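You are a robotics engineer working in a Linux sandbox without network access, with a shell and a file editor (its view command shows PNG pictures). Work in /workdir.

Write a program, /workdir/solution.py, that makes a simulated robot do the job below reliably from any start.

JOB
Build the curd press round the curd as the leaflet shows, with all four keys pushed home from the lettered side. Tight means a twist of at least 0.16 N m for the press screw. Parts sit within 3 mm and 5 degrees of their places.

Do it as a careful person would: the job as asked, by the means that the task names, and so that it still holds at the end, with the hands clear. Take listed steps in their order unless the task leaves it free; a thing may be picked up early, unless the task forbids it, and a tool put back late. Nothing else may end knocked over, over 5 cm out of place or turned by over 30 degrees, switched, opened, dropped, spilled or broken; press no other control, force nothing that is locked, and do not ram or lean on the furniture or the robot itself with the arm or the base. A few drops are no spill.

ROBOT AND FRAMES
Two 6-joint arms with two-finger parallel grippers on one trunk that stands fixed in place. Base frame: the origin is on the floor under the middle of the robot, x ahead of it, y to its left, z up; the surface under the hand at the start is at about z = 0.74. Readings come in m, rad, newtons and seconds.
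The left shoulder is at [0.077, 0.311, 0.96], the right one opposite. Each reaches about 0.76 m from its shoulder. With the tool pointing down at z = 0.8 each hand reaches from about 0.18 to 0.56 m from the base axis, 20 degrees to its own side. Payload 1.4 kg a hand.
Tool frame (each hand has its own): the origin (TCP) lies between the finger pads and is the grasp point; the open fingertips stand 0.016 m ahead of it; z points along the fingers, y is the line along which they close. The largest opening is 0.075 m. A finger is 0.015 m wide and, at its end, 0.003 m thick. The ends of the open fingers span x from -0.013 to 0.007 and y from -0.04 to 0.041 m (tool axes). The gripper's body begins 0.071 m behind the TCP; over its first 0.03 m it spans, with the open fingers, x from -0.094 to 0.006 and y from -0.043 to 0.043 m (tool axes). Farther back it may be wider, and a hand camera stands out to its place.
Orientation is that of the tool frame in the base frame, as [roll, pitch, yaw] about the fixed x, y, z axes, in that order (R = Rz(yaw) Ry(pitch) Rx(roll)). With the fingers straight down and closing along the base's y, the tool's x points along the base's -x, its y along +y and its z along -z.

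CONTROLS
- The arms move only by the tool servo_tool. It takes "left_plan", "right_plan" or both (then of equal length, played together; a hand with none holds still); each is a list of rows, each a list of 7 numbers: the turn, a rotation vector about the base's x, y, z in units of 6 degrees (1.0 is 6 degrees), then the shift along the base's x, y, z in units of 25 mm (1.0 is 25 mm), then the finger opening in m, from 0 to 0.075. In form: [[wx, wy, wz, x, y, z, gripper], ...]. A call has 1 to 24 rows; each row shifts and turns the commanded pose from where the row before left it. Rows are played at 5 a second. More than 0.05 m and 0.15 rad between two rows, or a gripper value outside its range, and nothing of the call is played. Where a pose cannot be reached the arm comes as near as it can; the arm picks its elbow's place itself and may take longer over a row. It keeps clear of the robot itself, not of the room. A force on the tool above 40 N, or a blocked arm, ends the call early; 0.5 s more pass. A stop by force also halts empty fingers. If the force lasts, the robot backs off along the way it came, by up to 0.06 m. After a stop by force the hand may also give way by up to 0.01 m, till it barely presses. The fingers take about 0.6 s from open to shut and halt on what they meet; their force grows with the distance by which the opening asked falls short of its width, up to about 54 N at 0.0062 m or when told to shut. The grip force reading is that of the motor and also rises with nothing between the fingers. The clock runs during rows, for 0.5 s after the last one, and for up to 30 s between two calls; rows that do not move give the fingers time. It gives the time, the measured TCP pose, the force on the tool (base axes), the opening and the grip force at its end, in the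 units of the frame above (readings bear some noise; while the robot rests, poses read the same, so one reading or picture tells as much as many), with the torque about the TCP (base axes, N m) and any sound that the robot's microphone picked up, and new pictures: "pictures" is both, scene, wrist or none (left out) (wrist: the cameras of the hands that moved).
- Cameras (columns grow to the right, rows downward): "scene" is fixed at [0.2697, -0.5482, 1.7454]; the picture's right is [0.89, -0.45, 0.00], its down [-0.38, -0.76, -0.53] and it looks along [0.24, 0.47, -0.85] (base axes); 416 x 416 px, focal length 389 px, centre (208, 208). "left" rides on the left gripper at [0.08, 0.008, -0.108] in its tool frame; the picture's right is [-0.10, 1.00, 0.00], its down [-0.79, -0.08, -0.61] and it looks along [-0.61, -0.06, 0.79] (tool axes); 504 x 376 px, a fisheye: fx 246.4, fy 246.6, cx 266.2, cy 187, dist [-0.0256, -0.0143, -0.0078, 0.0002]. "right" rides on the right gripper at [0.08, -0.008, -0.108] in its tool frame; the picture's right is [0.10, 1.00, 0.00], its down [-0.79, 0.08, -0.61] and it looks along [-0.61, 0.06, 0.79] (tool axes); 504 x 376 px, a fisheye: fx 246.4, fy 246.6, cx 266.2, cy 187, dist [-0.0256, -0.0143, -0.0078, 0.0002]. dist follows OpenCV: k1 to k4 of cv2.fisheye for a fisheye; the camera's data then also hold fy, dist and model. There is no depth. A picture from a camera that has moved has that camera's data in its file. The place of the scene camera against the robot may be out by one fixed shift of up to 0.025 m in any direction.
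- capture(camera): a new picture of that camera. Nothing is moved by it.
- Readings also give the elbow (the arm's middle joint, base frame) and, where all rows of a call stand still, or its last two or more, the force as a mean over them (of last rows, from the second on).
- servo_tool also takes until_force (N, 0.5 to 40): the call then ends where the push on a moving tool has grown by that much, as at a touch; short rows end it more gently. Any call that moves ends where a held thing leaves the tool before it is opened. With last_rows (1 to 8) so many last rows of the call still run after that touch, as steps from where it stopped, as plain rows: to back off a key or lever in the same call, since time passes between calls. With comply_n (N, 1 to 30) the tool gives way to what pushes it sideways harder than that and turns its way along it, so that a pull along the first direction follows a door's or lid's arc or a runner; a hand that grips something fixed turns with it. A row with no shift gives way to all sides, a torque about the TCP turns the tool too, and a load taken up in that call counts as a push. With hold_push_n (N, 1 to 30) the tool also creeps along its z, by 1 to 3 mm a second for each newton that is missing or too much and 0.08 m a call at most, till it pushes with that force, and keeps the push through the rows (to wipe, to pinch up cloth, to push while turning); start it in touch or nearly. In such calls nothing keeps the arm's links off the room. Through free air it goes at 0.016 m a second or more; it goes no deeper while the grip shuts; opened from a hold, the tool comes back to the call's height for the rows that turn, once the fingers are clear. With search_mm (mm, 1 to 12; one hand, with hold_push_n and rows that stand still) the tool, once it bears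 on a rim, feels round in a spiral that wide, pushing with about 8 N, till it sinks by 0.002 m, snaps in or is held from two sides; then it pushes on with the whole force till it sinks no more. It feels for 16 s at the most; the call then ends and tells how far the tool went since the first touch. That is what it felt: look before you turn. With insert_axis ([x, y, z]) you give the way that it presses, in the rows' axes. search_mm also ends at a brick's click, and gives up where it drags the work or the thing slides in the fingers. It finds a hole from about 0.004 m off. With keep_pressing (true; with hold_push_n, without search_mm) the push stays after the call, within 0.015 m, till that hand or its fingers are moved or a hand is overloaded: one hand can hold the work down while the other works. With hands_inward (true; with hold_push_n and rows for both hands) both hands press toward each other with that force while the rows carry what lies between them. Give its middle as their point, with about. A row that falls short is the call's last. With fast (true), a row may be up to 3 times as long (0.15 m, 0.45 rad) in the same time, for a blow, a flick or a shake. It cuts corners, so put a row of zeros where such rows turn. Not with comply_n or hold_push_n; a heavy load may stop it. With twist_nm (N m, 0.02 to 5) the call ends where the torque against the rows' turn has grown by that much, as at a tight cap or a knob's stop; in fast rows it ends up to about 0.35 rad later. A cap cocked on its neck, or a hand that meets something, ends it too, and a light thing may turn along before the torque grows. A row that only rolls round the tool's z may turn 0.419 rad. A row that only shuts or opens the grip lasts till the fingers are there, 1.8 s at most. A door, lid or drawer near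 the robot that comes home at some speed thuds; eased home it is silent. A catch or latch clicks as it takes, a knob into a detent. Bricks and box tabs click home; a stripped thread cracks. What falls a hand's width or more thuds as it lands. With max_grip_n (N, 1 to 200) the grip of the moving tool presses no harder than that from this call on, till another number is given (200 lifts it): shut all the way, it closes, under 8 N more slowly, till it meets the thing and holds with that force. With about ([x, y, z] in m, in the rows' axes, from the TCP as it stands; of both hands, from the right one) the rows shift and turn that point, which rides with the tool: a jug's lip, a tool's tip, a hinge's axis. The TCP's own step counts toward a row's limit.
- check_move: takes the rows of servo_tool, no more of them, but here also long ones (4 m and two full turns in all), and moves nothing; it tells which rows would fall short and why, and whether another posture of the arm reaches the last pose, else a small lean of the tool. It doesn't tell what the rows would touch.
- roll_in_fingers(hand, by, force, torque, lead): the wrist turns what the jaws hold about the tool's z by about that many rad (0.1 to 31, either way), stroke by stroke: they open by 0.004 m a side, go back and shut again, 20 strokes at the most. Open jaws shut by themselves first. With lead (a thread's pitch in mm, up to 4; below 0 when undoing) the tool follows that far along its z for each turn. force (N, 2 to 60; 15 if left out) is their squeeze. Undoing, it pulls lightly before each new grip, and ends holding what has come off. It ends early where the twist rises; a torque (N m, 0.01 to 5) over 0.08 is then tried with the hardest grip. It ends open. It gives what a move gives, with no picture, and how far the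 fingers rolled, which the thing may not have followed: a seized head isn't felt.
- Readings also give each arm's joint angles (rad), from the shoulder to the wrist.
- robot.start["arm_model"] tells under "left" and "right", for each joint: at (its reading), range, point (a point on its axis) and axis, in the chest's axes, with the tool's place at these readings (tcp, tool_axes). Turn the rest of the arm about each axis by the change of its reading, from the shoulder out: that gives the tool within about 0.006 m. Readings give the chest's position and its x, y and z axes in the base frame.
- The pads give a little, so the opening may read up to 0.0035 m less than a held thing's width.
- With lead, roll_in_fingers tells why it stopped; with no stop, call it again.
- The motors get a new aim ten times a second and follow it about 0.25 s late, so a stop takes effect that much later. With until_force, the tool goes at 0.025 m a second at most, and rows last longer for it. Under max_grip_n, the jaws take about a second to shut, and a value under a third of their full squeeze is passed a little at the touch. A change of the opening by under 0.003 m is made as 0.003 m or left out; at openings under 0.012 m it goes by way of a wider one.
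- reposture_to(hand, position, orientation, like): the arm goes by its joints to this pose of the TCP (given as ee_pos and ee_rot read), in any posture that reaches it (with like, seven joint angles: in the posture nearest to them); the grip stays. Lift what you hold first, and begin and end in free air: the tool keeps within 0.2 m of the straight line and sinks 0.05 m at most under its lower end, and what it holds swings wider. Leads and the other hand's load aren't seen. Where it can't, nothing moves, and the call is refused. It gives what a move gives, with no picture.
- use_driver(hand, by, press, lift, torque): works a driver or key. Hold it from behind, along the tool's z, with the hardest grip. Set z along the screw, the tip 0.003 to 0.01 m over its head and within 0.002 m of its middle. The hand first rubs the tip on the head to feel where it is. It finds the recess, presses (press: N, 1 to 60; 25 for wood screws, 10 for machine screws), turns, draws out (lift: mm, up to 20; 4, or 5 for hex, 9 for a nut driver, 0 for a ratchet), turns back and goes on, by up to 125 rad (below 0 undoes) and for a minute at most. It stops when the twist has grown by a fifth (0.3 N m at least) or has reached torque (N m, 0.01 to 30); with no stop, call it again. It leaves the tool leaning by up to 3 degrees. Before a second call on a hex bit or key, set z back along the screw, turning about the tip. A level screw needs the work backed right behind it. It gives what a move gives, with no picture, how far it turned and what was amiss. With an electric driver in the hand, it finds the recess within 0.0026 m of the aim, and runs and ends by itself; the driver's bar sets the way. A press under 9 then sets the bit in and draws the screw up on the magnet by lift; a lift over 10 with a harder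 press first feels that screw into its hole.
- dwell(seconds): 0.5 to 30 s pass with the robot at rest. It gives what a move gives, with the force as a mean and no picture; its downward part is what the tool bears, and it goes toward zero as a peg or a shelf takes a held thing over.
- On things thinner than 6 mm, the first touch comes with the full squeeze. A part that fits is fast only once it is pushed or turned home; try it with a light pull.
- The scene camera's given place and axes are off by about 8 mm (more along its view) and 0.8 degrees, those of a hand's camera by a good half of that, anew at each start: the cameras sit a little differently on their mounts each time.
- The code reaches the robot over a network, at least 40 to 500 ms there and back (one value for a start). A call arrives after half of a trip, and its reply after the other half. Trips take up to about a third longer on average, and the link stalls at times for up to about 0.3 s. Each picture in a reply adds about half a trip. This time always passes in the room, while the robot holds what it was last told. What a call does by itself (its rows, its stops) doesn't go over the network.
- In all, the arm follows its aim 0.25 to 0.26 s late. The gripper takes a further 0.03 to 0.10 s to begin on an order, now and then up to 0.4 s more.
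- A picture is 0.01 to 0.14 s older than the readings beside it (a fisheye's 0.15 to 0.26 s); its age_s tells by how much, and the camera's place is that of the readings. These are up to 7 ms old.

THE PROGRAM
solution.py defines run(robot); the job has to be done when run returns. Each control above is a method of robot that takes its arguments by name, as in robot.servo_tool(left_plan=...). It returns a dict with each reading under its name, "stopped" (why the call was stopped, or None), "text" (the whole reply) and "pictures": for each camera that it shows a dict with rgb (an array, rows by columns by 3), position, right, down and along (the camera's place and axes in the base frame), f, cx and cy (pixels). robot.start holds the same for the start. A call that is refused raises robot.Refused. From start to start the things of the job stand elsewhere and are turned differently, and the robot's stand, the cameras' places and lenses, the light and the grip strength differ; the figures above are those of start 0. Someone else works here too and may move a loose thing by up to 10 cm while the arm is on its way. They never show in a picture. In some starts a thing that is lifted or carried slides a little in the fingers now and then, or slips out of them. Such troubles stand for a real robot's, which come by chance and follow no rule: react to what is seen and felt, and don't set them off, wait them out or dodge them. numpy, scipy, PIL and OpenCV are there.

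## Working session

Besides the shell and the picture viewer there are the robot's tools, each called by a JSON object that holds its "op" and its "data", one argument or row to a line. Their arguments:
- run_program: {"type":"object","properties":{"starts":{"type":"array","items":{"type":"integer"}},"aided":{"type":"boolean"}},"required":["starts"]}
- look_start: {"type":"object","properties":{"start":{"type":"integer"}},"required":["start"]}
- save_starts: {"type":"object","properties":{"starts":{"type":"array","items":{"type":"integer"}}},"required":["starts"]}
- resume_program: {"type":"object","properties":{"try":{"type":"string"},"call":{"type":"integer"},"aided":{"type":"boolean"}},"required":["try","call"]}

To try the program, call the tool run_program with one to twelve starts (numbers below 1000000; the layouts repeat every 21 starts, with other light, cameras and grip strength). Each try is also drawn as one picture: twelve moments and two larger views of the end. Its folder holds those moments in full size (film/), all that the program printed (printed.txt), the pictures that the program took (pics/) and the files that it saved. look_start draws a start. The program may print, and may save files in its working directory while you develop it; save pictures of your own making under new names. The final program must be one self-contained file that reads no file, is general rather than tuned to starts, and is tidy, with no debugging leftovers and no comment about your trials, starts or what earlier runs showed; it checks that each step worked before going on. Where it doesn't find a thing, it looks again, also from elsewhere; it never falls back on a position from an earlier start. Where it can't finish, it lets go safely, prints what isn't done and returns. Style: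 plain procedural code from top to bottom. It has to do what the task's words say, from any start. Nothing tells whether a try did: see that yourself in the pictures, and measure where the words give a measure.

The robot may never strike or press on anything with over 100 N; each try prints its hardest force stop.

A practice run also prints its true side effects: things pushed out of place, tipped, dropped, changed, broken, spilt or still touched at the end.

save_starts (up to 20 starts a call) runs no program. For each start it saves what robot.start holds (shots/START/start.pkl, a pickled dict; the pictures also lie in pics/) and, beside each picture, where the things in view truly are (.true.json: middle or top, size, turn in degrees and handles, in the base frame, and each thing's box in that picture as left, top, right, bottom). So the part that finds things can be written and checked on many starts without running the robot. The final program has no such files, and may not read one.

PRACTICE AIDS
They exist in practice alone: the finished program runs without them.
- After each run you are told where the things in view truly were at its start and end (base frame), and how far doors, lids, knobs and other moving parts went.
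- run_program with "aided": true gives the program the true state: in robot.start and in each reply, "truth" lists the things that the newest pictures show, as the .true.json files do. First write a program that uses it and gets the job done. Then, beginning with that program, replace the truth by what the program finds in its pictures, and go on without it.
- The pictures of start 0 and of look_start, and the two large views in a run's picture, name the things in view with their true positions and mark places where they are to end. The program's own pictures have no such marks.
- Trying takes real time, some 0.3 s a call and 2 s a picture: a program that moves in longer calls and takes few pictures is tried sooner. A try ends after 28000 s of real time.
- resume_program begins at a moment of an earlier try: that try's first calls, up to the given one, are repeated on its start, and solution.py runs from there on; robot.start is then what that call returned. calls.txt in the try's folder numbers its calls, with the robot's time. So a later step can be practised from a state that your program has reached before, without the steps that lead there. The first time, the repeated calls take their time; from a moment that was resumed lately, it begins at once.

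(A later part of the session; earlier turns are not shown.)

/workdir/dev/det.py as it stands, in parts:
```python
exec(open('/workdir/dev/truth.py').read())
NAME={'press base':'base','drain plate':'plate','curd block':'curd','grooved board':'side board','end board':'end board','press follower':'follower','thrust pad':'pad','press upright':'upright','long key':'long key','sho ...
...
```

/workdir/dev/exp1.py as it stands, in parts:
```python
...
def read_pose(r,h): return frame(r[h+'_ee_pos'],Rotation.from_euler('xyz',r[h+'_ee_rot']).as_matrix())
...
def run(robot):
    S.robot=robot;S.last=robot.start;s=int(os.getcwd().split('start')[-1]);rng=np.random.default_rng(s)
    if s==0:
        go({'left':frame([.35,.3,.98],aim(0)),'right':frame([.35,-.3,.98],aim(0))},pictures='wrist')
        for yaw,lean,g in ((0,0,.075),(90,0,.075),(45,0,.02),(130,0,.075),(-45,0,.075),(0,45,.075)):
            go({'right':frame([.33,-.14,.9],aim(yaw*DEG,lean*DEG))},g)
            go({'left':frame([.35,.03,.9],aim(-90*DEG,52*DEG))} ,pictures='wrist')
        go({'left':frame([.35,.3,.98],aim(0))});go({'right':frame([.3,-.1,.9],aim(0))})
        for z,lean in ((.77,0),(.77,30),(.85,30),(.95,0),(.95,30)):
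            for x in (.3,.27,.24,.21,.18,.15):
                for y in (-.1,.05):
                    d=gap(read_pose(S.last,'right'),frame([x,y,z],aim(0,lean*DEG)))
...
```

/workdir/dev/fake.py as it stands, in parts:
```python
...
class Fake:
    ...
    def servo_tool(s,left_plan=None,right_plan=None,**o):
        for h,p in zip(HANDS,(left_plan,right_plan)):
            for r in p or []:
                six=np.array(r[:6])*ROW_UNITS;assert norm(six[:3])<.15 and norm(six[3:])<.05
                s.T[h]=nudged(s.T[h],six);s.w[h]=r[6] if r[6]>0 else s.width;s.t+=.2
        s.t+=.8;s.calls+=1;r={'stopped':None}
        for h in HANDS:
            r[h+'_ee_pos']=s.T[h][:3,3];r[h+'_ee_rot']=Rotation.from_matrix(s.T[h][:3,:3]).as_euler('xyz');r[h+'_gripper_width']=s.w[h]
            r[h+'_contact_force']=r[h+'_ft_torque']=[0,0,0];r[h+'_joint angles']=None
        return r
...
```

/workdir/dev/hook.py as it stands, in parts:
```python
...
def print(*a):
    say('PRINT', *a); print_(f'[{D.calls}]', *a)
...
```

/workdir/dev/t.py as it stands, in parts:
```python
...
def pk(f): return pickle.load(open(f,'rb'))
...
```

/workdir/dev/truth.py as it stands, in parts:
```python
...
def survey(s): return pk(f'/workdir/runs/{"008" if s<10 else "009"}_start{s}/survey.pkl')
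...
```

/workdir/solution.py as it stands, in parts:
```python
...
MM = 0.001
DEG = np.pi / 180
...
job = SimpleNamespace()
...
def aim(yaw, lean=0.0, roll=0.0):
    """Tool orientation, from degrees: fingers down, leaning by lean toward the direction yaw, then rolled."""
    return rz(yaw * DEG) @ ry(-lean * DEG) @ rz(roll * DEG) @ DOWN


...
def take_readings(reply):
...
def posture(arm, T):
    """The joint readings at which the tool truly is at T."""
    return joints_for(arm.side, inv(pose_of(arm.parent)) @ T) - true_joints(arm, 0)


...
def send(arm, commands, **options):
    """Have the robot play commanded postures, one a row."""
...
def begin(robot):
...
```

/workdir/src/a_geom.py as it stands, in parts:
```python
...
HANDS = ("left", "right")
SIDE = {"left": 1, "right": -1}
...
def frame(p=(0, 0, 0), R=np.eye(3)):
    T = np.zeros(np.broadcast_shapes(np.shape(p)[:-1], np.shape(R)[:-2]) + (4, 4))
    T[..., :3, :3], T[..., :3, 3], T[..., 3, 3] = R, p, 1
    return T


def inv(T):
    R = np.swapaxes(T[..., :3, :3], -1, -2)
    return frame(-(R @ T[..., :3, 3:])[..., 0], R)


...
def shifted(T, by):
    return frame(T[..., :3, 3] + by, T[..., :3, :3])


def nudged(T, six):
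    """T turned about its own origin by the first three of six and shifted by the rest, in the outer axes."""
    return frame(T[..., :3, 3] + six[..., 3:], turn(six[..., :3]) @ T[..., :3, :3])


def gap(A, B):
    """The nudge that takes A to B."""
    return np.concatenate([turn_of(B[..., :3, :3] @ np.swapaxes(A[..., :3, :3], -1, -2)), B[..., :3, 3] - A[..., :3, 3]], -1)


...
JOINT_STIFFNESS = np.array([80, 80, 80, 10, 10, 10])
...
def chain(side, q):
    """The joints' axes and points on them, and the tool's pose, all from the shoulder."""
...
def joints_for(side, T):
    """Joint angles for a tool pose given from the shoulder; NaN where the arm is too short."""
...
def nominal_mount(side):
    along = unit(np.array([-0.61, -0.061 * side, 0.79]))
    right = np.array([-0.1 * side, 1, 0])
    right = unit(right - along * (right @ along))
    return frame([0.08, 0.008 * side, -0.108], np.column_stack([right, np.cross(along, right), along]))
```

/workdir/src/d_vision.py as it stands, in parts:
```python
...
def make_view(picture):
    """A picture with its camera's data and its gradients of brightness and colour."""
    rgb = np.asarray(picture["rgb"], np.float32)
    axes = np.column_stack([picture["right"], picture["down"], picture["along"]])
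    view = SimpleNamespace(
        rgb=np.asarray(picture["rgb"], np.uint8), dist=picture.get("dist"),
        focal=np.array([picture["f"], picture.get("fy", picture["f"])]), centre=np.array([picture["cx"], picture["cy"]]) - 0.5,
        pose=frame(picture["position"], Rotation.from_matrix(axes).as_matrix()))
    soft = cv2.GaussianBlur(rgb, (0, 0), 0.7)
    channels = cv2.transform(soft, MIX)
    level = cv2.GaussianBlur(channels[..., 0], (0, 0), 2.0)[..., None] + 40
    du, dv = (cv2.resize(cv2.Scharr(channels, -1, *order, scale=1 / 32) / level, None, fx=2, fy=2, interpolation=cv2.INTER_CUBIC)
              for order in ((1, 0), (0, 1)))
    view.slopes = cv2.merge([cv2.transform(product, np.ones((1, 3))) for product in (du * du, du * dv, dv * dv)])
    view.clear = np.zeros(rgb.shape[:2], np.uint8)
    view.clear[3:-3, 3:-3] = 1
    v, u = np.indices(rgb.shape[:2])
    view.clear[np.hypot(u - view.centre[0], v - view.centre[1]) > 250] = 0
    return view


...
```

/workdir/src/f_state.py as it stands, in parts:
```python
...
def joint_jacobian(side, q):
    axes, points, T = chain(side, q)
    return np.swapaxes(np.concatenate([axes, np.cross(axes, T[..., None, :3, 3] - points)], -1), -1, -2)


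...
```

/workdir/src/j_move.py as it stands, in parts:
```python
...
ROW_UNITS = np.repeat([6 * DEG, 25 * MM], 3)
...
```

View /workdir/tmp/a.png

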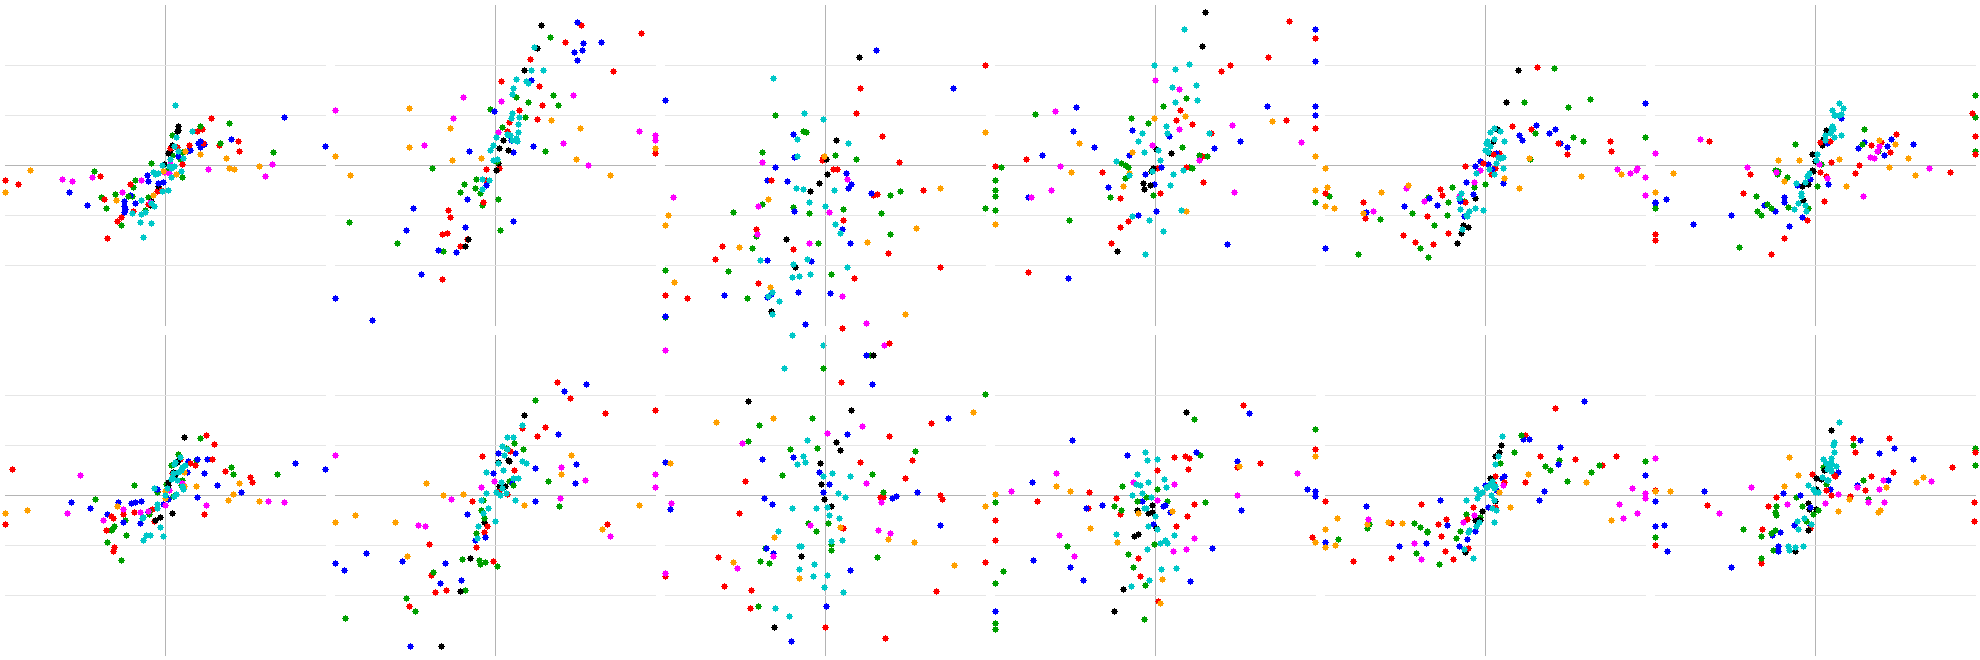

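```bash
cd /workdir; cat > dev/x7.py <<'E'
exec(open('/workdir/dev/truth.py').read())
for s in (0,4,7):
  S=survey(s)
  for h in HANDS:
    E=[];C=[]
    for r in S:
        q=np.delete(r[h+'_joint angles'],2);T=shifted(chain(SIDE[h],q)[2],[.06,.3*SIDE[h],.96])
        E.append(gap(T,read_pose(r,h))*1e3)
        p=r['pictures'][h];Cm=frame(p['position'],Rotation.from_matrix(np.column_stack([p['right'],p['down'],p['along']])).as_matrix())
        C.append(np.r_[gap(nominal_mount(SIDE[h]),inv(T)@Cm)*1e3,gap(nominal_mount(SIDE[h]),inv(read_pose(r,h))@Cm)*1e3])
    print(s,h,'ee-fk',np.mean(E,0).round(1),np.std(E,0).round(2),'cam-fk',np.std(C,0)[:6].round(2),'cam-ee',np.std(C,0)[6:].round(2))
print(repr(p['position']),list(p['right']),r['left_joint angles'])
E
python3 dev/x7.py; ls runs/007_start0; sed -n 1,60p dev/exp1.py
```

```text
0 left ee-fk [-0.1  0.  -0.4  0.1 -0.1 -0. ] [0.69 0.91 0.85 0.24 0.25 0.25] cam-fk [0.56 0.63 0.85 0.32 0.16 0.2 ] cam-ee [0.62 0.75 0.56 0.2  0.23 0.26]
0 right ee-fk [-0.2 -0.3  0.5  0.   0.2 -0.1] [1.19 1.28 0.49 0.25 0.19 0.28] cam-fk [0.57 1.23 0.67 0.49 0.2  0.27] cam-ee [0.78 0.59 0.68 0.6  0.38 0.18]
4 left ee-fk [-0.4 -0.3 -0.6  0.  -0.  -0. ] [0.88 1.43 1.08 0.26 0.26 0.4 ] cam-fk [0.87 1.17 0.77 0.25 0.26 0.23] cam-ee [0.49 0.93 0.76 0.32 0.24 0.23]
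4 right ee-fk [ 0.1 -0.3 -0.2  0.  -0.   0. ] [1.18 1.13 0.69 0.22 0.25 0.46] cam-fk [1.02 1.16 0.63 0.76 0.61 0.54] cam-ee [1.03 0.46 0.52 0.85 0.53 0.35]
7 left ee-fk [ 0.2 -0.  -0.   0.  -0.   0.2] [1.02 0.93 0.96 0.19 0.32 0.29] cam-fk [0.81 1.31 0.68 0.38 0.18 0.23] cam-ee [0.27 0.59 0.6  0.43 0.09 0.11]
7 right ee-fk [ 0.3  0.  -0.4 -0.   0.   0.1] [0.52 0.85 0.41 0.18 0.14 0.29] cam-fk [0.77 0.29 0.43 0.7  0.42 0.29] cam-ee [0.6  0.49 0.61 0.58 0.45 0.2 ]
array([ 0.269, -0.231,  1.077]) [np.float64(-0.9111), np.float64(0.4123), np.float64(-0.0033)] [-0.096, 0.209, 0.0, 1.562, 1.286, 1.567, -0.101]
calls.txt
film
film.png
log.pkl
pics
printed.txt
solution.py

import os,pickle,time
LOG=[]
class S: pass
def read_pose(r,h): return frame(r[h+'_ee_pos'],Rotation.from_euler('xyz',r[h+'_ee_rot']).as_matrix())
def rows(d,g,n=None,hold=0):
    n=n or max(1,int(np.ceil(max(norm(d[3:])/.04,norm(d[:3])/.12))))
    return [[float(x) for x in np.r_[d[:3]/n/(6*DEG),d[3:]/n/.025,g]]]*n+[[0,0,0,0,0,0,g]]*hold
def call(tag='',**kw):
    S.last=S.robot.servo_tool(**kw);LOG.append((tag,kw,S.last));return S.last
def go(goals,g=.075,**kw):
    D={h:gap(read_pose(S.last,h),T) for h,T in goals.items()}
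    n=min(23,max(len(rows(d,g)) for d in D.values()))
    r=call('go',**{h+'_plan':rows(d,g,n,1) for h,d in D.items()},**kw)
    if r['stopped']: print(r['stopped'])
def run(robot):
    S.robot=robot;S.last=robot.start;s=int(os.getcwd().split('start')[-1]);rng=np.random.default_rng(s)
    if s==0:
        go({'left':frame([.35,.3,.98],aim(0)),'right':frame([.35,-.3,.98],aim(0))},pictures='wrist')
        for yaw,lean,g in ((0,0,.075),(90,0,.075),(45,0,.02),(130,0,.075),(-45,0,.075),(0,45,.075)):
            go({'right':frame([.33,-.14,.9],aim(yaw*DEG,lean*DEG))},g)
            go({'left':frame([.35,.03,.9],aim(-90*DEG,52*DEG))} ,pictures='wrist')
        go({'left':frame([.35,.3,.98],aim(0))});go({'right':frame([.3,-.1,.9],aim(0))})
        for z,lean in ((.77,0),(.77,30),(.85,30),(.95,0),(.95,30)):
            for x in (.3,.27,.24,.21,.18,.15):
                for y in (-.1,.05):
                    d=gap(read_pose(S.last,'right'),frame([x,y,z],aim(0,lean*DEG)))
                    LOG.append((('check',z,lean,x,y),None,robot.check_move(right_plan=rows(d,.075,1))))
    if s in (1,3):
        go({'left':frame([.42,.1,.88],aim(-20*DEG,10*DEG)),'right':frame([.36,-.14,.9],aim(10*DEG,30*DEG))})
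        for k in range(70):
            kw={}
            for h in HANDS:
                size=rng.choice([.5,1,2,4,10]);d=rng.normal(size=6)*np.r_[[.25*DEG]*3,[.6*MM]*3]*size
                if k%2: d=-prev[h]*rng.uniform(.3,1.2)+.3*d
                kw[h]=d
            prev=kw
            if s==1 or k%2==0: call('small',**{h+'_plan':rows(d,.075,1) for h,d in kw.items()})
            else:
                amp=np.r_[.5*DEG,.5*DEG,.5*DEG,2*MM,2*MM,2*MM]
                plan={}
                for h,d in kw.items():
                    pts=[np.zeros(6)]+[d+amp*a for a in (1.5,1.5,-1.2,-1.2,.9,.9,-.6,-.6,.3,.3)]+[d]
                    plan[h+'_plan']=[rows(b-a,.075,1)[0] for a,b in zip(pts,pts[1:])]
                call('dither',**plan)
    if s==2:
        go({'right':frame([.33,-.12,.85],aim(0))},0);go({'right':frame([.33,-.12,.775],aim(0))},0)
        def show(t,r): print(t,r['right_ee_pos'],r['right_ee_rot'],r['right_contact_force'],r.get('right_mean force'),round(r['time'],1),r['stopped'])
        for k in range(16): show('down2',call('d',right_plan=rows(np.r_[0,0,0,0,0,-2*MM],0,1)))
        show('up',call('u',right_plan=rows(np.r_[0,0,0,0,0,30*MM],0,2)))
        for f in (3,6,12):
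            r=call('uf',right_plan=rows(np.r_[0,0,0,0,0,-40*MM],0,8),until_force=f);show(('until',f),r)
            show('zero',call('z',right_plan=rows(np.zeros(6),0,2)))
            show('up',call('u',right_plan=rows(np.r_[0,0,0,0,0,12*MM],0,2)))
        for f in (2,5,10):
            r=call('hp',right_plan=rows(np.zeros(6),0,12),hold_push_n=f);show(('hold',f),r)
            show('zero',call('z',right_plan=rows(np.zeros(6),0,2)))
            show('up',call('u',right_plan=rows(np.r_[0,0,0,0,0,12*MM],0,2)))
        r=call('s',right_plan=rows(np.zeros(6),0,3),hold_push_n=10,search_mm=3,insert_axis=[0,0,-1]);show('search',r)
        show('up',call('u',right_plan=rows(np.r_[0,0,0,0,0,12*MM],0,2)))
```

```bash
cd /workdir; cat > dev/x7.py <<'E'
exec(open('/workdir/dev/truth.py').read())
# exp 007: rows were raw Cartesian; compare command (integrated) with readings of both kinds
for s in (1,3):
  L=pk(f'runs/007_start{s}/log.pkl')
  for h in HANDS:
    T=None;A=[];B=[]
    for tag,kw,r in L:
        if kw is None or h+'_plan' not in kw: continue
        if T is None: T=read_pose(r,h);continue
        for row in kw[h+'_plan']: T=nudged(T,np.array(row[:6])*ROW_UNITS)
        sh=-np.array([.06,.3*SIDE[h],.96]);c=joints_for(SIDE[h],shifted(T,sh))
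        A.append((c-np.delete(r[h+'_joint angles'],2))*1e3);B.append((c-joints_for(SIDE[h],shifted(read_pose(r,h),sh)))*1e3)
    A,B=np.array(A),np.array(B)
    print(s,h,'lag by joints',A[0::2].std(0).round(1),A[1::2].std(0).round(1),'by pose',B[0::2].std(0).round(1),'diff',(A-B).std(0).round(1))
M=pk('runs/011_start0/moves.pkl')
for t,c0,C,q in M[-27:-17]:
    print((gap(chain(1,c0)[2],chain(1,C[-1])[2])*1e3).round(2),(gap(chain(1,C[-1])[2],chain(1,q)[2])*1e3).round(1))
E
python3 dev/x7.py; tail -12 runs/011_start0/calls.txt
```

```text
1 left lag by joints [2.6 7.  5.8 5.2 4.3 4.1] [2.3 6.4 4.8 4.4 3.8 3.8] by pose [2.4 6.9 6.  5.1 4.2 4.2] diff [0.6 0.9 1.4 1.3 0.9 0.9]
1 right lag by joints [2.2 4.7 4.5 4.9 3.5 3. ] [2.4 4.2 5.1 4.7 3.2 3.3] by pose [2.1 5.  4.5 4.7 3.6 3.3] diff [0.6 0.9 1.1 1.1 1.  1.1]
121 243.8 s servo_tool
122 244.9 s servo_tool
123 246.0 s servo_tool
124 247.0 s servo_tool
125 248.2 s servo_tool
126 249.2 s servo_tool
127 250.3 s servo_tool
128 251.4 s servo_tool
129 252.5 s servo_tool
130 253.5 s servo_tool
131 254.6 s servo_tool
132 255.8 s servo_toolTraceback (most recent call last):
  File "/workdir/dev/x7.py", line 4, in <module>
    L=pk(f'runs/007_start{s}/log.pkl')
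  File "<string>", line 6, in pk
FileNotFoundError: [Errno 2] No such file or directory: 'runs/007_start3/log.pkl'
```

```bash
cd /workdir; cat > dev/x7.py <<'E'
exec(open('/workdir/dev/truth.py').read())
np.set_printoptions(precision=1,floatmode='fixed',sign=' ')
for s in (0,4):
  M=pk(f'runs/011_start{s}/moves.pkl')
  for (t,c0,C,q),p in list(zip(M[1:],M))[-27:-9]:
    print(t,(gap(chain(1,c0)[2],chain(1,C[-1])[2])*1e3),'moved',(gap(chain(1,p[3])[2],chain(1,q)[2])*1e3),'off',(gap(chain(1,C[-1])[2],chain(1,q)[2])*1e3))
  print([np.round(gap(chain(1,p[3])[2],chain(1,q)[2])[3:]*1e3,1).tolist() for (t,c0,C,q),p in zip(M[1:],M) if t=='still'])
E
python3 dev/x7.py
```

```text
creep [ 5.0  3.6  0.1 -1.4  0.2 -1.3] moved [ 2.6  6.6  4.1 -0.8  1.8 -1.8] off [ 0.7  4.6  2.7  0.1  3.0 -1.2]
creep [ 5.0  3.6  0.1 -1.4  0.2 -1.3] moved [ 1.0 -0.2 -2.9 -1.3 -1.5 -0.2] off [-3.3  0.8 -0.3  0.2  1.3 -0.1]
creep [ 5.0  3.6  0.1 -1.4  0.2 -1.3] moved [ 5.8 -1.4 -1.6 -0.8 -1.0  1.1] off [-2.5 -4.2 -2.0  0.7  0.1  2.2]
creep [ 5.1  3.6  0.1 -1.4  0.2 -1.3] moved [ 4.1  8.3  0.1 -2.0  0.6 -2.3] off [-3.5  0.5 -2.0  0.1  0.5  1.2]
creep [ 5.1  3.6  0.1 -1.4  0.2 -1.3] moved [ 8.0  3.2 -1.6 -1.2  0.4 -0.1] off [-0.6  0.1 -3.6  0.2  0.6  2.4]
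creep [ 5.1  3.5  0.1 -1.4  0.2 -1.2] moved [ 6.0  7.8  0.2 -2.4  1.5 -3.9] off [ 0.3  4.4 -3.5 -0.8  1.9 -0.3]
creep [ 5.1  3.5  0.0 -1.4  0.2 -1.2] moved [ 5.3  0.7 -2.8 -1.4 -1.3  0.0] off [ 0.5  1.6 -6.3 -0.8  0.4  0.9]
creep [ 5.1  3.5  0.0 -1.4  0.2 -1.2] moved [ 2.2  4.6  1.0 -2.2  0.5 -3.1] off [-2.4  2.8 -5.3 -1.7  0.7 -0.9]
creep [ 5.1  3.5  0.0 -1.4  0.2 -1.2] moved [ 4.1  0.0 -0.9 -0.8 -0.5  0.1] off [-3.5 -0.7 -6.1 -1.1 -0.1  0.4]
creep [-5.1 -3.5 -0.0  1.4 -0.2  1.2] moved [-6.5 -5.6  2.8  1.9 -0.5  1.4] off [-4.8 -2.8 -3.3 -0.6 -0.3  0.6]
creep [-5.1 -3.5 -0.0  1.4 -0.2  1.2] moved [-5.3 -4.9  1.8  2.7 -1.3  3.7] off [-5.0 -4.2 -1.5  0.8 -1.4  3.0]
creep [-5.1 -3.5 -0.0  1.4 -0.2  1.2] moved [ 3.6 -1.9 -1.8 -0.4  0.5 -0.0] off [ 3.7 -2.6 -3.2 -1.0 -0.7  1.8]
creep [-5.1 -3.5 -0.1  1.4 -0.2  1.2] moved [-3.9  1.0 -2.2 -0.4 -1.0 -1.2] off [ 4.9  1.8 -5.4 -2.8 -1.5 -0.6]
creep [-5.1 -3.6 -0.1  1.4 -0.2  1.3] moved [-6.3 -8.7  3.8  3.1  0.2  1.9] off [ 3.8 -3.4 -1.5 -1.0 -1.0  0.0]
creep [-5.1 -3.6 -0.1  1.4 -0.2  1.3] moved [-3.9  1.0 -0.2  0.8  0.6  0.6] off [ 4.9  1.1 -1.6 -1.6 -0.2 -0.7]
creep [-5.0 -3.6 -0.1  1.4 -0.2  1.3] moved [-2.9 -3.4 -0.1  1.3 -0.5  2.6] off [ 7.1  1.3 -1.7 -1.6 -0.5  0.7]
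creep [-5.0 -3.6 -0.1  1.4 -0.2  1.3] moved [-4.6 -2.0  0.7  0.7  0.0 -1.4] off [ 7.5  3.0 -0.8 -2.3 -0.3 -2.0]
creep [-5.0 -3.6 -0.1  1.4 -0.2  1.3] moved [-4.6 -6.1 -0.2  1.9 -0.7  2.9] off [ 8.0  0.5 -0.9 -1.7 -0.9 -0.4]
[[-0.2, -0.0, -0.1], [0.0, 0.1, -0.1], [0.0, 0.0, -0.1], [0.5, -0.3, -0.3], [0.2, 0.0, 0.0], [-0.1, 0.0, -0.3], [-0.1, -0.1, -0.0], [-0.1, 0.1, -0.1], [-0.1, 0.4, -0.1], [-0.1, 0.2, 0.0]]
creep [ 5.0  3.6  0.1 -1.4  0.2 -1.3] moved [ 4.1  4.2  0.2 -1.5  1.4 -2.6] off [ 0.3  2.7  2.7 -0.3  1.7 -0.9]
creep [ 5.0  3.6  0.1 -1.4  0.2 -1.3] moved [ 7.7  2.3 -1.5 -0.8  0.3  1.2] off [ 3.0  1.3  1.1  0.3  1.8  1.6]
creep [ 5.0  3.6  0.1 -1.4  0.2 -1.3] moved [ 0.2  1.0  0.0 -1.3 -0.5 -1.4] off [-1.8 -1.3  1.0  0.3  1.1  1.4]
creep [ 5.1  3.6  0.1 -1.4  0.2 -1.3] moved [ 7.9  7.3  1.4 -1.6  1.1 -1.4] off [ 1.1  2.4  2.3  0.1  2.0  1.3]
creep [ 5.1  3.6  0.1 -1.4  0.2 -1.3] moved [ 2.7 -1.7 -1.8 -0.6 -0.5 -0.3] off [-1.3 -2.8  0.4  0.8  1.2  2.3]
creep [ 5.1  3.5  0.1 -1.4  0.2 -1.2] moved [ 4.3  5.1 -1.8 -2.5 -0.4 -2.4] off [-2.1 -1.2 -1.5 -0.3  0.6  1.1]
creep [ 5.1  3.5  0.0 -1.4  0.2 -1.2] moved [ 4.8  2.9  2.2  0.1  0.5 -0.0] off [-2.4 -1.8  0.6  1.2  0.9  2.3]
creep [ 5.1  3.5  0.0 -1.4  0.2 -1.2] moved [ 7.7 10.5 -3.8 -3.6  0.0 -2.7] off [ 0.2  5.2 -3.2 -1.1  0.7  0.9]
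creep [ 5.1  3.5  0.0 -1.4  0.2 -1.2] moved [ 0.5  1.9  0.0 -0.8  0.2 -1.1] off [-4.4  3.7 -3.2 -0.5  0.6  1.0]
creep [-5.1 -3.5 -0.0  1.4 -0.2  1.2] moved [-0.0 -0.0 -0.0  0.0 -0.1  0.3] off [ 0.7  7.1 -3.2 -1.9  0.8  0.1]
creep [-5.1 -3.5 -0.0  1.4 -0.2  1.2] moved [-2.6 -6.6  2.0  1.8 -0.4 -0.4] off [ 3.2  4.1 -1.2 -1.4  0.6 -1.6]
creep [-5.1 -3.5 -0.0  1.4 -0.2  1.2] moved [-5.1 -3.9  0.8  2.2  0.1  2.0] off [ 3.2  3.7 -0.3 -0.6  0.9 -0.8]
creep [-5.1 -3.5 -0.1  1.4 -0.2  1.2] moved [-0.5 -1.9 -0.0 -0.4 -0.7 -0.6] off [ 7.8  5.3 -0.3 -2.4  0.4 -2.6]
creep [-5.1 -3.6 -0.1  1.4 -0.2  1.3] moved [-4.9  1.2 -1.2 -0.1 -0.1  1.0] off [ 8.1 10.0 -1.5 -3.8  0.6 -2.9]
creep [-5.1 -3.6 -0.1  1.4 -0.2  1.3] moved [-10.4  -8.8   2.6   2.9  -0.6   2.5] off [ 2.7  4.8  1.2 -2.3  0.2 -1.7]
creep [-5.0 -3.6 -0.1  1.4 -0.2  1.3] moved [ 0.7 -1.2  0.1  0.8 -0.2  1.1] off [ 8.5  7.2  1.3 -2.8  0.2 -1.8]
creep [-5.0 -3.6 -0.1  1.4 -0.2  1.3] moved [-5.5 -5.9 -0.2  1.9 -0.7  2.7] off [ 8.0  4.9  1.2 -2.3 -0.3 -0.4]
creep [-5.0 -3.6 -0.1  1.4 -0.2  1.3] moved [-2.9 -3.4  1.9  1.9  1.0 -0.6] off [10.1  5.2  3.2 -1.7  0.8 -2.3]
[[-0.2, -1.5, 0.5], [0.1, -0.0, -0.0], [0.1, -0.1, 0.1], [-0.0, 0.0, -0.1], [0.1, -0.6, 0.2], [0.0, 0.0, 0.0], [-0.1, -0.1, 0.0], [0.1, -0.3, 0.2], [-0.1, -0.1, 0.1], [0.1, 0.0, 0.1]]
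```

```bash
cd /workdir; cat > dev/x7.py <<'E'
exec(open('/workdir/dev/truth.py').read())
np.set_printoptions(precision=1,floatmode='fixed',sign=' ')
L=pk(f'runs/007_start1/log.pkl')
for h in HANDS:
    T=None;A=[];B=[];Dq=[];pq=None
    for tag,kw,r in L:
        if kw is None or h+'_plan' not in kw: continue
        q=np.delete(r[h+'_joint angles'],2)
        if T is None: T=read_pose(r,h);pq=q;continue
        for row in kw[h+'_plan']: T=nudged(T,np.array(row[:6])*ROW_UNITS)
        sh=-np.array([.06,.3*SIDE[h],.96]);c=joints_for(SIDE[h],shifted(T,sh))
        A.append((c-q)*1e3);B.append(-joint_jacobian(SIDE[h],q).T@np.r_[r[h+'_ft_torque'],r[h+'_contact_force']]/JOINT_STIFFNESS*1e3);Dq.append((q-pq)*1e3);pq=q
    A,B,Dq=np.array(A),np.array(B),np.array(Dq)
    print(h,'corr',[round(np.corrcoef(A[:,j],B[:,j])[0,1],2) for j in range(6)],'std',A.std(0),B.std(0),'resid',(A-B).std(0))
    for j in (1,2):
        m=np.abs(Dq[:,j])>2;print(j,'by force, moved + / -',B[m&(Dq[:,j]>0),j].round(),B[m&(Dq[:,j]<0),j].round())
print(L[20][2]['text'])
E
python3 dev/x7.py
```

```text
left corr [np.float64(0.4), np.float64(-0.32), np.float64(0.37), np.float64(-0.36), np.float64(-0.07), np.float64(0.38)] std [ 2.5  6.8  5.4  4.9  4.1  3.9] [   3.7    9.4   22.7  130.3   11.7    6.7] resid [   3.5   13.2   21.3  132.2   12.6    6.3]
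1 by force, moved + / - [  3.0  -3.0 -20.0 -16.0  13.0 -17.0 -12.0  -6.0 -19.0  -6.0  -3.0  -5.0  -6.0 -20.0 -21.0  -8.0  10.0 -19.0 -15.0   2.0 -16.0  -4.0 -18.0  -8.0  -2.0   2.0  -6.0   3.0] [  6.0   4.0  14.0  17.0   1.0   3.0 -10.0  10.0  -1.0   7.0   5.0 -12.0  14.0  12.0  14.0   6.0 -13.0   8.0]
2 by force, moved + / - [  9.0  11.0  32.0  20.0  40.0  29.0 -19.0  12.0 -19.0   9.0 -11.0  28.0   8.0  29.0  34.0 -27.0  42.0  42.0  31.0  26.0  -3.0   6.0] [ 12.0  -3.0 -39.0 -12.0 -39.0 -28.0 -33.0 -15.0 -40.0 -11.0 -11.0 -39.0  -7.0 -14.0 -46.0 -45.0 -24.0  19.0 -45.0 -15.0 -40.0 -39.0 -16.0 -44.0 -15.0 -13.0   4.0 -17.0  -2.0]
right corr [np.float64(0.27), np.float64(-0.36), np.float64(0.49), np.float64(-0.31), np.float64(-0.19), np.float64(0.16)] std [ 2.3  4.5  4.9  4.8  3.4  3.2] [  3.0   5.1  15.3  75.2  11.1   8.5] resid [  3.2   7.9  13.6  76.9  12.2   8.6]
1 by force, moved + / - [  4.0  -9.0   1.0 -10.0   0.0  -1.0 -14.0  -5.0  -3.0  -2.0 -13.0   4.0  -4.0  -5.0   3.0] [  4.0 -12.0   1.0   6.0   0.0   6.0  -3.0   3.0   6.0   1.0   7.0   6.0   4.0  -2.0  -8.0   7.0   6.0   2.0]
2 by force, moved + / - [ 22.0   4.0  26.0   7.0  27.0  11.0   1.0  16.0   2.0  23.0  30.0  22.0 -22.0  19.0 -19.0   8.0  16.0] [-23.0 -29.0 -26.0  13.0 -15.0   5.0 -41.0  -9.0 -14.0   2.0  -6.0 -30.0  -5.0 -10.0  -9.0 -12.0  17.0]
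time: 20.2
left_ee_pos: [0.4209, 0.0994, 0.8796]
left_ee_rot: [3.131, 0.201, 2.758]
left_contact_force: [6.0, -4.1, 0.8]
left_ft_torque: [0.07, 0.07, 0.06]
left_gripper_width: 0.075
left_gripper_force: 0.1
left_joint angles: [0.508, 0.574, 0.0, 1.47, 0.902, 1.606, 0.122]
left_elbow: [0.2031, 0.22, 1.1821]
right_ee_pos: [0.352, -0.1444, 0.9048]
right_ee_rot: [-3.136, 0.548, -2.943]
right_contact_force: [2.0, 0.4, -0.1]
right_ft_torque: [0.0, 0.05, 0.02]
right_gripper_width: 0.075
right_gripper_force: 0.0
right_joint angles: [0.543, -0.03, 0.0, 2.204, 0.447, 1.752, 0.297]
right_elbow: [0.071, -0.2941, 1.2239]
left joints allow a turn about the tool's z of: [2.269, -1.92]
right joints allow a turn about the tool's z of: [1.745, -2.443]
chest position: [0.0002, -0.0001, 0.96]
chest axes: [[1.0, 0.0, 0.0], [0.0, 1.0, 0.0], [0.0, 0.0, 1.0]]
```

```bash
cd /workdir; cat > dev/exp3.py <<'E'

import pickle,os
def run(robot):
    begin(robot);arm=job.arms[0];out=[];s=int(os.getcwd().split('start')[-1])
    rng=np.random.default_rng(1)
    home=posture(arm,frame([.42,.02,.88],aim(-15,5)))
    send(arm,list(np.linspace(arm.command,home,20)[1:]))
    C=[chain(1,home)[2]]
    def go(steps,tag,**o):
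        steps=np.array(steps,float)
        r=robot.servo_tool(left_plan=[[*map(float,x/ROW_UNITS),.075] for x in steps],**o);take_readings(r)
        for x in steps: C[0]=nudged(C[0],x)
        out.append((tag,steps,C[0],chain(1,arm.q)[2],r))
    z=np.zeros(6);ez=np.r_[0,0,0,0,0,1.]*MM;ey=np.r_[0,0,0,0,1.,0]*MM;ex=np.r_[0,0,0,1.,0,0]*MM
    def rnd(k=1): return gap(C[0],nudged(chain(1,home)[2],rng.normal(size=6)*np.r_[[.5*DEG]*3,[4*MM]*3]*k))
    if s==0:
        for size in (.001,.01,.1,.3,1):
            for k in range(12): go([ez*size,z],f'z{size}')
        for size in (.3,1):
            for k in range(12): go([ey*size,z],f'y{size}')
        for k in range(16): go([(ez*5+ex*3)*(-1)**k,z],'toggle')
    if s==1:
        for k in range(16): go([rnd(),z],'plain')
        for k in range(16): go([rnd()]+[ez*.01*(-1)**i for i in range(6)],'tiny')
        for k in range(16): d=rnd();go([d/10]*10+[z],'slow')
        for k in range(16): go([rnd(),z],'until',until_force=40)
        for k in range(16): go([rnd(),z],'fast',fast=True)
    if s==2:
        for k in range(16): go([rnd(),z],'comply',comply_n=30)
        for k in range(16): go([rnd(),z],'twist',twist_nm=5)
        for k in range(16): go([rnd(),z],'about',about=[0,0,-.01])
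        for k in range(16):
            T=shifted(nudged(C[0],rnd()),[.06,.3,.96])
            try:
                r=robot.reposture_to(hand='left',position=T[:3,3].tolist(),orientation=Rotation.from_matrix(T[:3,:3]).as_euler('xyz').tolist());take_readings(r)
                C[0]=shifted(T,[-.06,-.3,-.96]);out.append(('repost',None,C[0],chain(1,arm.q)[2],r))
            except Exception as e: print(str(e)[:100]);break
    pickle.dump(out,open('moves.pkl','wb'))
E
cat src/*.py dev/exp3.py > solution.py
```

```text
(no output)
```

{"op": "run_program", "data": {
  "starts": [0,1,2]
}}

```text
start 0: the program ran to its end; ended at 131 s after 101 calls; force stops 0; side effects: none; picture: runs/012_start0/film.png
truly, at the start (base frame, m): press base middle [0.459, -0.004, 0.762], turned -20.0 degrees; drain plate middle [0.423, 0.424, 0.755], turned -87.0 degrees; curd block middle [0.325, 0.465, 0.77], turned 42.0 degrees; grooved board middle [0.546, 0.411, 0.787], turned -87.0 degrees; end board middle [0.554, 0.256, 0.781], turned -87.0 degrees; press upright middle [0.484, -0.261, 0.763], turned 99.0 degrees; grooved board middle [0.491, 0.408, 0.787], turned -87.0 degrees; end board middle [0.5, 0.253, 0.781], turned -87.0 degrees; press upright middle [0.433, -0.254, 0.763], turned 99.0 degrees; long key middle [0.368, -0.167, 0.758], turned -97.0 degrees; long key middle [0.362, -0.217, 0.758], turned -97.0 degrees; short key middle [0.333, -0.263, 0.758], turned -97.0 degrees; short key middle [0.327, -0.313, 0.758], turned -97.0 degrees; press follower middle [0.406, 0.301, 0.765], turned -87.0 degrees; thrust pad middle [0.352, 0.25, 0.759], turned -32.0 degrees; press beam middle [0.552, -0.352, 0.761], turned 68.0 degrees
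truly, at the end (base frame, m): press base middle [0.459, -0.004, 0.762], turned -20.0 degrees; drain plate middle [0.423, 0.424, 0.755], turned -87.0 degrees; curd block middle [0.325, 0.465, 0.77], turned 42.0 degrees; grooved board middle [0.546, 0.411, 0.787], turned -87.0 degrees; end board middle [0.554, 0.256, 0.781], turned -87.0 degrees; press upright middle [0.484, -0.261, 0.763], turned 99.0 degrees; grooved board middle [0.491, 0.408, 0.787], turned -87.0 degrees; end board middle [0.5, 0.253, 0.781], turned -87.0 degrees; press upright middle [0.433, -0.254, 0.763], turned 99.0 degrees; long key middle [0.368, -0.167, 0.758], turned -97.0 degrees; long key middle [0.362, -0.217, 0.758], turned -97.0 degrees; short key middle [0.333, -0.263, 0.758], turned -97.0 degrees; short key middle [0.327, -0.313, 0.758], turned -97.0 degrees; press follower middle [0.406, 0.301, 0.765], turned -87.0 degrees; thrust pad middle [0.352, 0.25, 0.759], turned -32.0 degrees; press beam middle [0.552, -0.352, 0.761], turned 68.0 degrees

start 1: the program ran to its end; ended at 139 s after 81 calls; force stops 0; side effects: none; picture: runs/012_start1/film.png
truly, at the start (base frame, m): press base middle [0.503, 0.082, 0.762], turned 44.0 degrees; drain plate middle [0.468, 0.47, 0.755], turned -90.0 degrees; curd block middle [0.345, 0.388, 0.77], turned 3.0 degrees; grooved board middle [0.59, 0.45, 0.787], turned -90.0 degrees; end board middle [0.59, 0.295, 0.781], turned -90.0 degrees; press upright middle [0.531, -0.231, 0.763], turned 89.0 degrees; grooved board middle [0.535, 0.45, 0.787], turned -90.0 degrees; end board middle [0.535, 0.295, 0.781], turned -90.0 degrees; press upright middle [0.48, -0.22, 0.763], turned 89.0 degrees; long key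 middle [0.425, -0.126, 0.758], turned -103.0 degrees; long key middle [0.414, -0.175, 0.758], turned -103.0 degrees; short key middle [0.38, -0.219, 0.758], turned -103.0 degrees; short key middle [0.369, -0.267, 0.758], turned -103.0 degrees; press follower middle [0.423, 0.271, 0.765], turned 3.0 degrees; thrust pad middle [0.642, 0.296, 0.749], turned 61.0 degrees; press beam middle [0.579, -0.279, 0.761], turned -103.0 degrees
truly, at the end (base frame, m): press base middle [0.503, 0.082, 0.762], turned 44.0 degrees; drain plate middle [0.468, 0.47, 0.755], turned -90.0 degrees; curd block middle [0.345, 0.388, 0.77], turned 3.0 degrees; grooved board middle [0.59, 0.45, 0.787], turned -90.0 degrees; end board middle [0.59, 0.295, 0.781], turned -90.0 degrees; press upright middle [0.531, -0.231, 0.763], turned 89.0 degrees; grooved board middle [0.535, 0.45, 0.787], turned -90.0 degrees; end board middle [0.535, 0.295, 0.781], turned -90.0 degrees; press upright middle [0.48, -0.22, 0.763], turned 89.0 degrees; long key middle [0.425, -0.126, 0.758], turned -103.0 degrees; long key middle [0.414, -0.175, 0.758], turned -103.0 degrees; short key middle [0.38, -0.219, 0.758], turned -103.0 degrees; short key middle [0.369, -0.267, 0.758], turned -103.0 degrees; press follower middle [0.423, 0.271, 0.765], turned 3.0 degrees; thrust pad middle [0.642, 0.296, 0.749], turned 61.0 degrees; press beam middle [0.579, -0.279, 0.761], turned -103.0 degrees

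start 2: the program ran to its end; ended at 69 s after 65 calls; force stops 0; side effects: none; picture: runs/012_start2/film.png
truly, at the start (base frame, m): press base middle [0.47, -0.054, 0.762], turned 27.0 degrees; drain plate middle [0.49, 0.343, 0.755], turned -95.0 degrees; curd block middle [0.366, 0.372, 0.77], turned 23.0 degrees; grooved board middle [0.61, 0.312, 0.787], turned -95.0 degrees; end board middle [0.596, 0.157, 0.781], turned -95.0 degrees; press upright middle [0.556, -0.371, 0.763], turned 98.0 degrees; grooved board middle [0.555, 0.317, 0.787], turned -95.0 degrees; end board middle [0.541, 0.162, 0.781], turned -95.0 degrees; press upright middle [0.504, -0.363, 0.763], turned 98.0 degrees; long key middle [0.443, -0.273, 0.758], turned -99.0 degrees; long key middle [0.435, -0.323, 0.758], turned -99.0 degrees; short key middle [0.404, -0.368, 0.758], turned -99.0 degrees; short key middle [0.396, -0.418, 0.758], turned -99.0 degrees; press follower middle [0.4, 0.127, 0.765], turned -25.0 degrees; thrust pad middle [0.634, 0.106, 0.749], turned 20.0 degrees; press beam middle [0.606, -0.416, 0.761], turned -99.0 degrees
truly, at the end (base frame, m): press base middle [0.47, -0.054, 0.762], turned 27.0 degrees; drain plate middle [0.49, 0.343, 0.755], turned -95.0 degrees; curd block middle [0.366, 0.372, 0.77], turned 23.0 degrees; grooved board middle [0.61, 0.312, 0.787], turned -95.0 degrees; end board middle [0.596, 0.157, 0.781], turned -95.0 degrees; press upright middle [0.556, -0.371, 0.763], turned 98.0 degrees; grooved board middle [0.555, 0.317, 0.787], turned -95.0 degrees; end board middle [0.541, 0.162, 0.781], turned -95.0 degrees; press upright middle [0.504, -0.363, 0.763], turned 98.0 degrees; long key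 middle [0.443, -0.273, 0.758], turned -99.0 degrees; long key middle [0.435, -0.323, 0.758], turned -99.0 degrees; short key middle [0.404, -0.368, 0.758], turned -99.0 degrees; short key middle [0.396, -0.418, 0.758], turned -99.0 degrees; press follower middle [0.4, 0.127, 0.765], turned -25.0 degrees; thrust pad middle [0.634, 0.106, 0.749], turned 20.0 degrees; press beam middle [0.606, -0.416, 0.761], turned -99.0 degrees
```

```bash
cd /workdir; cat > dev/x7.py <<'E'
exec(open('/workdir/dev/truth.py').read())
np.set_printoptions(precision=1,floatmode='fixed',sign=' ')
for s in (0,1,2):
  M=pk(f'runs/012_start{s}/moves.pkl')
  for tag in dict.fromkeys(m[0] for m in M):
    I=[i for i,m in enumerate(M) if m[0]==tag]
    E=np.array([gap(M[i][2],M[i][3])*1e3 for i in I])
    print(tag,'off mean',E.mean(0),'std',E.std(0),'dt',round((M[I[-1]][4]['time']-M[I[0]][4]['time'])/(len(I)-1),1))
    if s==0:
        P=np.array([gap(M[I[0]-1 if I[0] else 0][3],M[i][3])[3:]*1e3 for i in I])
        for a in range(3): print('    ',P[:,a])
E
python3 dev/x7.py
```

```text
z0.001 off mean [-4.7  3.1  1.1 -0.8  1.4  1.1] std [ 0.0  0.0  0.0  0.0  0.1  0.0] dt 1.3
     [ 0.0  0.0  0.0  0.0  0.0  0.1  0.1  0.1  0.1  0.1  0.1  0.1]
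     [ 0.0 -0.1 -0.1 -0.1 -0.1 -0.1 -0.1 -0.1 -0.1 -0.2 -0.2 -0.2]
     [ 0.0 -0.0 -0.0 -0.0 -0.0  0.0  0.0  0.0  0.0 -0.0 -0.0 -0.1]
z0.01 off mean [-5.1  1.5  0.3 -0.6  1.3  0.9] std [ 0.2  0.7  0.4  0.0  0.0  0.1] dt 1.3
     [ 0.0  0.0  0.0  0.1  0.1  0.1  0.1  0.1  0.1  0.1  0.1  0.1]
     [ 0.0  0.0  0.0  0.0  0.0  0.0  0.0  0.0  0.0 -0.0 -0.0 -0.0]
     [ 0.0  0.0 -0.0 -0.0 -0.0 -0.0 -0.0 -0.0 -0.0 -0.1 -0.1 -0.1]
z0.1 off mean [-7.0 -0.6 -0.3  0.3 -0.5  1.5] std [ 1.2  0.9  0.4  0.3  0.5  0.4] dt 1.3
     [ 0.2  0.7  1.1  0.6  1.2  1.2  1.2  1.0  1.0  1.0  1.1  1.1]
     [-1.0 -0.9 -1.3 -1.8 -2.1 -2.1 -2.2 -2.1 -2.1 -2.2 -2.2 -2.2]
     [ 0.4  0.1  1.0  0.8  1.5  1.5  1.5  2.0  2.0  2.0  2.0  2.0]
z0.3 off mean [-7.2 -1.0 -0.0  0.9 -1.2  0.9] std [ 1.1  0.9  0.1  0.5  0.3  0.3] dt 1.3
     [ 0.0  0.0  0.0  0.0 -0.1  1.2  1.2  1.2  0.5  0.6  0.4  0.5]
     [ 0.0 -0.1 -0.1 -0.3 -0.2 -1.0 -0.7 -0.7 -0.1 -0.1 -0.4 -0.5]
     [ 0.0  0.0  0.0  0.9  0.9  1.6  1.3  1.3  1.8  1.8  2.7  2.7]
z1 off mean [-4.9  1.0  1.2  0.6 -0.7  0.3] std [ 1.7  2.0  1.0  0.4  0.5  0.9] dt 1.3
     [-0.3 -1.0 -1.0 -0.6 -0.5  0.3 -0.3 -0.3 -0.9 -0.5 -0.4  0.3]
     [ 0.6  0.7  0.7  0.9  1.9  0.7  0.4  0.9  0.8  0.8  0.6 -0.3]
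     [  0.2   1.1   1.1   3.2   3.7   6.3   7.9   7.9   8.3  10.6  10.4  12.9]
y0.3 off mean [-0.1  7.5  2.3 -0.4 -1.1 -1.6] std [ 2.9  4.2  0.8  0.8  0.4  1.4] dt 1.3
     [-0.0 -1.0 -1.0 -1.0 -1.9 -2.0 -2.0 -2.0 -1.8 -1.8 -3.0 -2.9]
     [ 0.1  1.4  1.4  1.7  2.6  2.6  2.6  2.6  3.4  3.5  4.5  4.5]
     [-0.1 -1.8 -1.8 -1.9 -3.6 -3.6 -3.6 -3.6 -4.0 -4.0 -4.9 -4.9]
y1 off mean [ 4.6 12.4  2.6 -2.4 -1.4 -3.2] std [ 0.9  0.8  0.1  0.3  0.5  0.4] dt 1.3
     [-0.3 -1.1 -0.7 -1.3 -1.0 -0.9 -0.7 -1.1 -0.6 -0.6 -0.3 -1.1]
     [  0.9   1.7   3.0   3.1   4.7   4.7   6.4   6.9   8.6   8.5   9.8  11.8]
     [ 0.4 -0.2 -0.4  0.8  0.1  0.1 -0.2 -0.1  0.3  0.3  0.5 -0.4]
toggle off mean [-0.7  3.4  1.1 -0.6 -1.0 -0.6] std [ 6.1  8.9  0.9  1.0  1.1  2.5] dt 1.3
     [ 5.4  0.6  4.5 -0.1  5.4  1.3  6.4  1.8  6.5  2.1  6.1  2.1  6.2  1.6  6.2  2.2]
     [-1.3  0.9 -0.5  1.6 -1.0  1.5 -1.5  1.2 -0.9  0.5 -1.5  0.5 -0.8  1.2 -1.4  0.6]
     [10.1 -0.9  7.4 -0.8  9.9  1.3 11.3  1.1 10.9  2.5 11.9  1.5 10.9  0.8 10.4  2.0]
plain off mean [ 2.2  2.5 -0.6 -0.2  0.3 -1.6] std [ 5.5  6.2  3.3  1.0  1.1  2.7] dt 1.1
tiny off mean [ 0.4  1.7 -0.5 -0.0  0.3 -1.0] std [ 5.0  6.1  2.7  1.3  1.3  3.1] dt 2.1
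slow off mean [ 3.5 -0.2 -1.9 -0.2 -1.5  0.8] std [ 4.0  7.7  3.5  1.0  1.2  2.2] dt 2.9
until off mean [ 3.8  3.4 -3.8 -1.3 -2.1 -0.3] std [ 5.6  7.0  3.1  1.0  1.4  2.5] dt 1.3
fast off mean [-0.3  0.5 -2.1 -1.0 -2.5  1.5] std [ 6.4  5.4  2.2  1.1  1.2  2.8] dt 1.1
comply off mean [ 3.2  1.4 -2.0 -0.6  0.1 -0.4] std [ 7.3  7.4  2.4  1.0  1.2  3.0] dt 1.1
twist off mean [ 1.0  0.7 -1.6 -1.2  0.4 -0.1] std [ 5.6  7.4  3.3  1.3  1.5  3.2] dt 1.1
about off mean [ 1.8  1.3 -2.8 -1.0  0.2  0.0] std [ 5.8  8.6  3.2  1.1  0.9  2.7] dt 1.0
repost off mean [ 2.6  3.0 -2.1 -0.4  0.0 -1.5] std [ 6.1  7.3  2.8  1.1  1.1  3.1] dt 0.9
```

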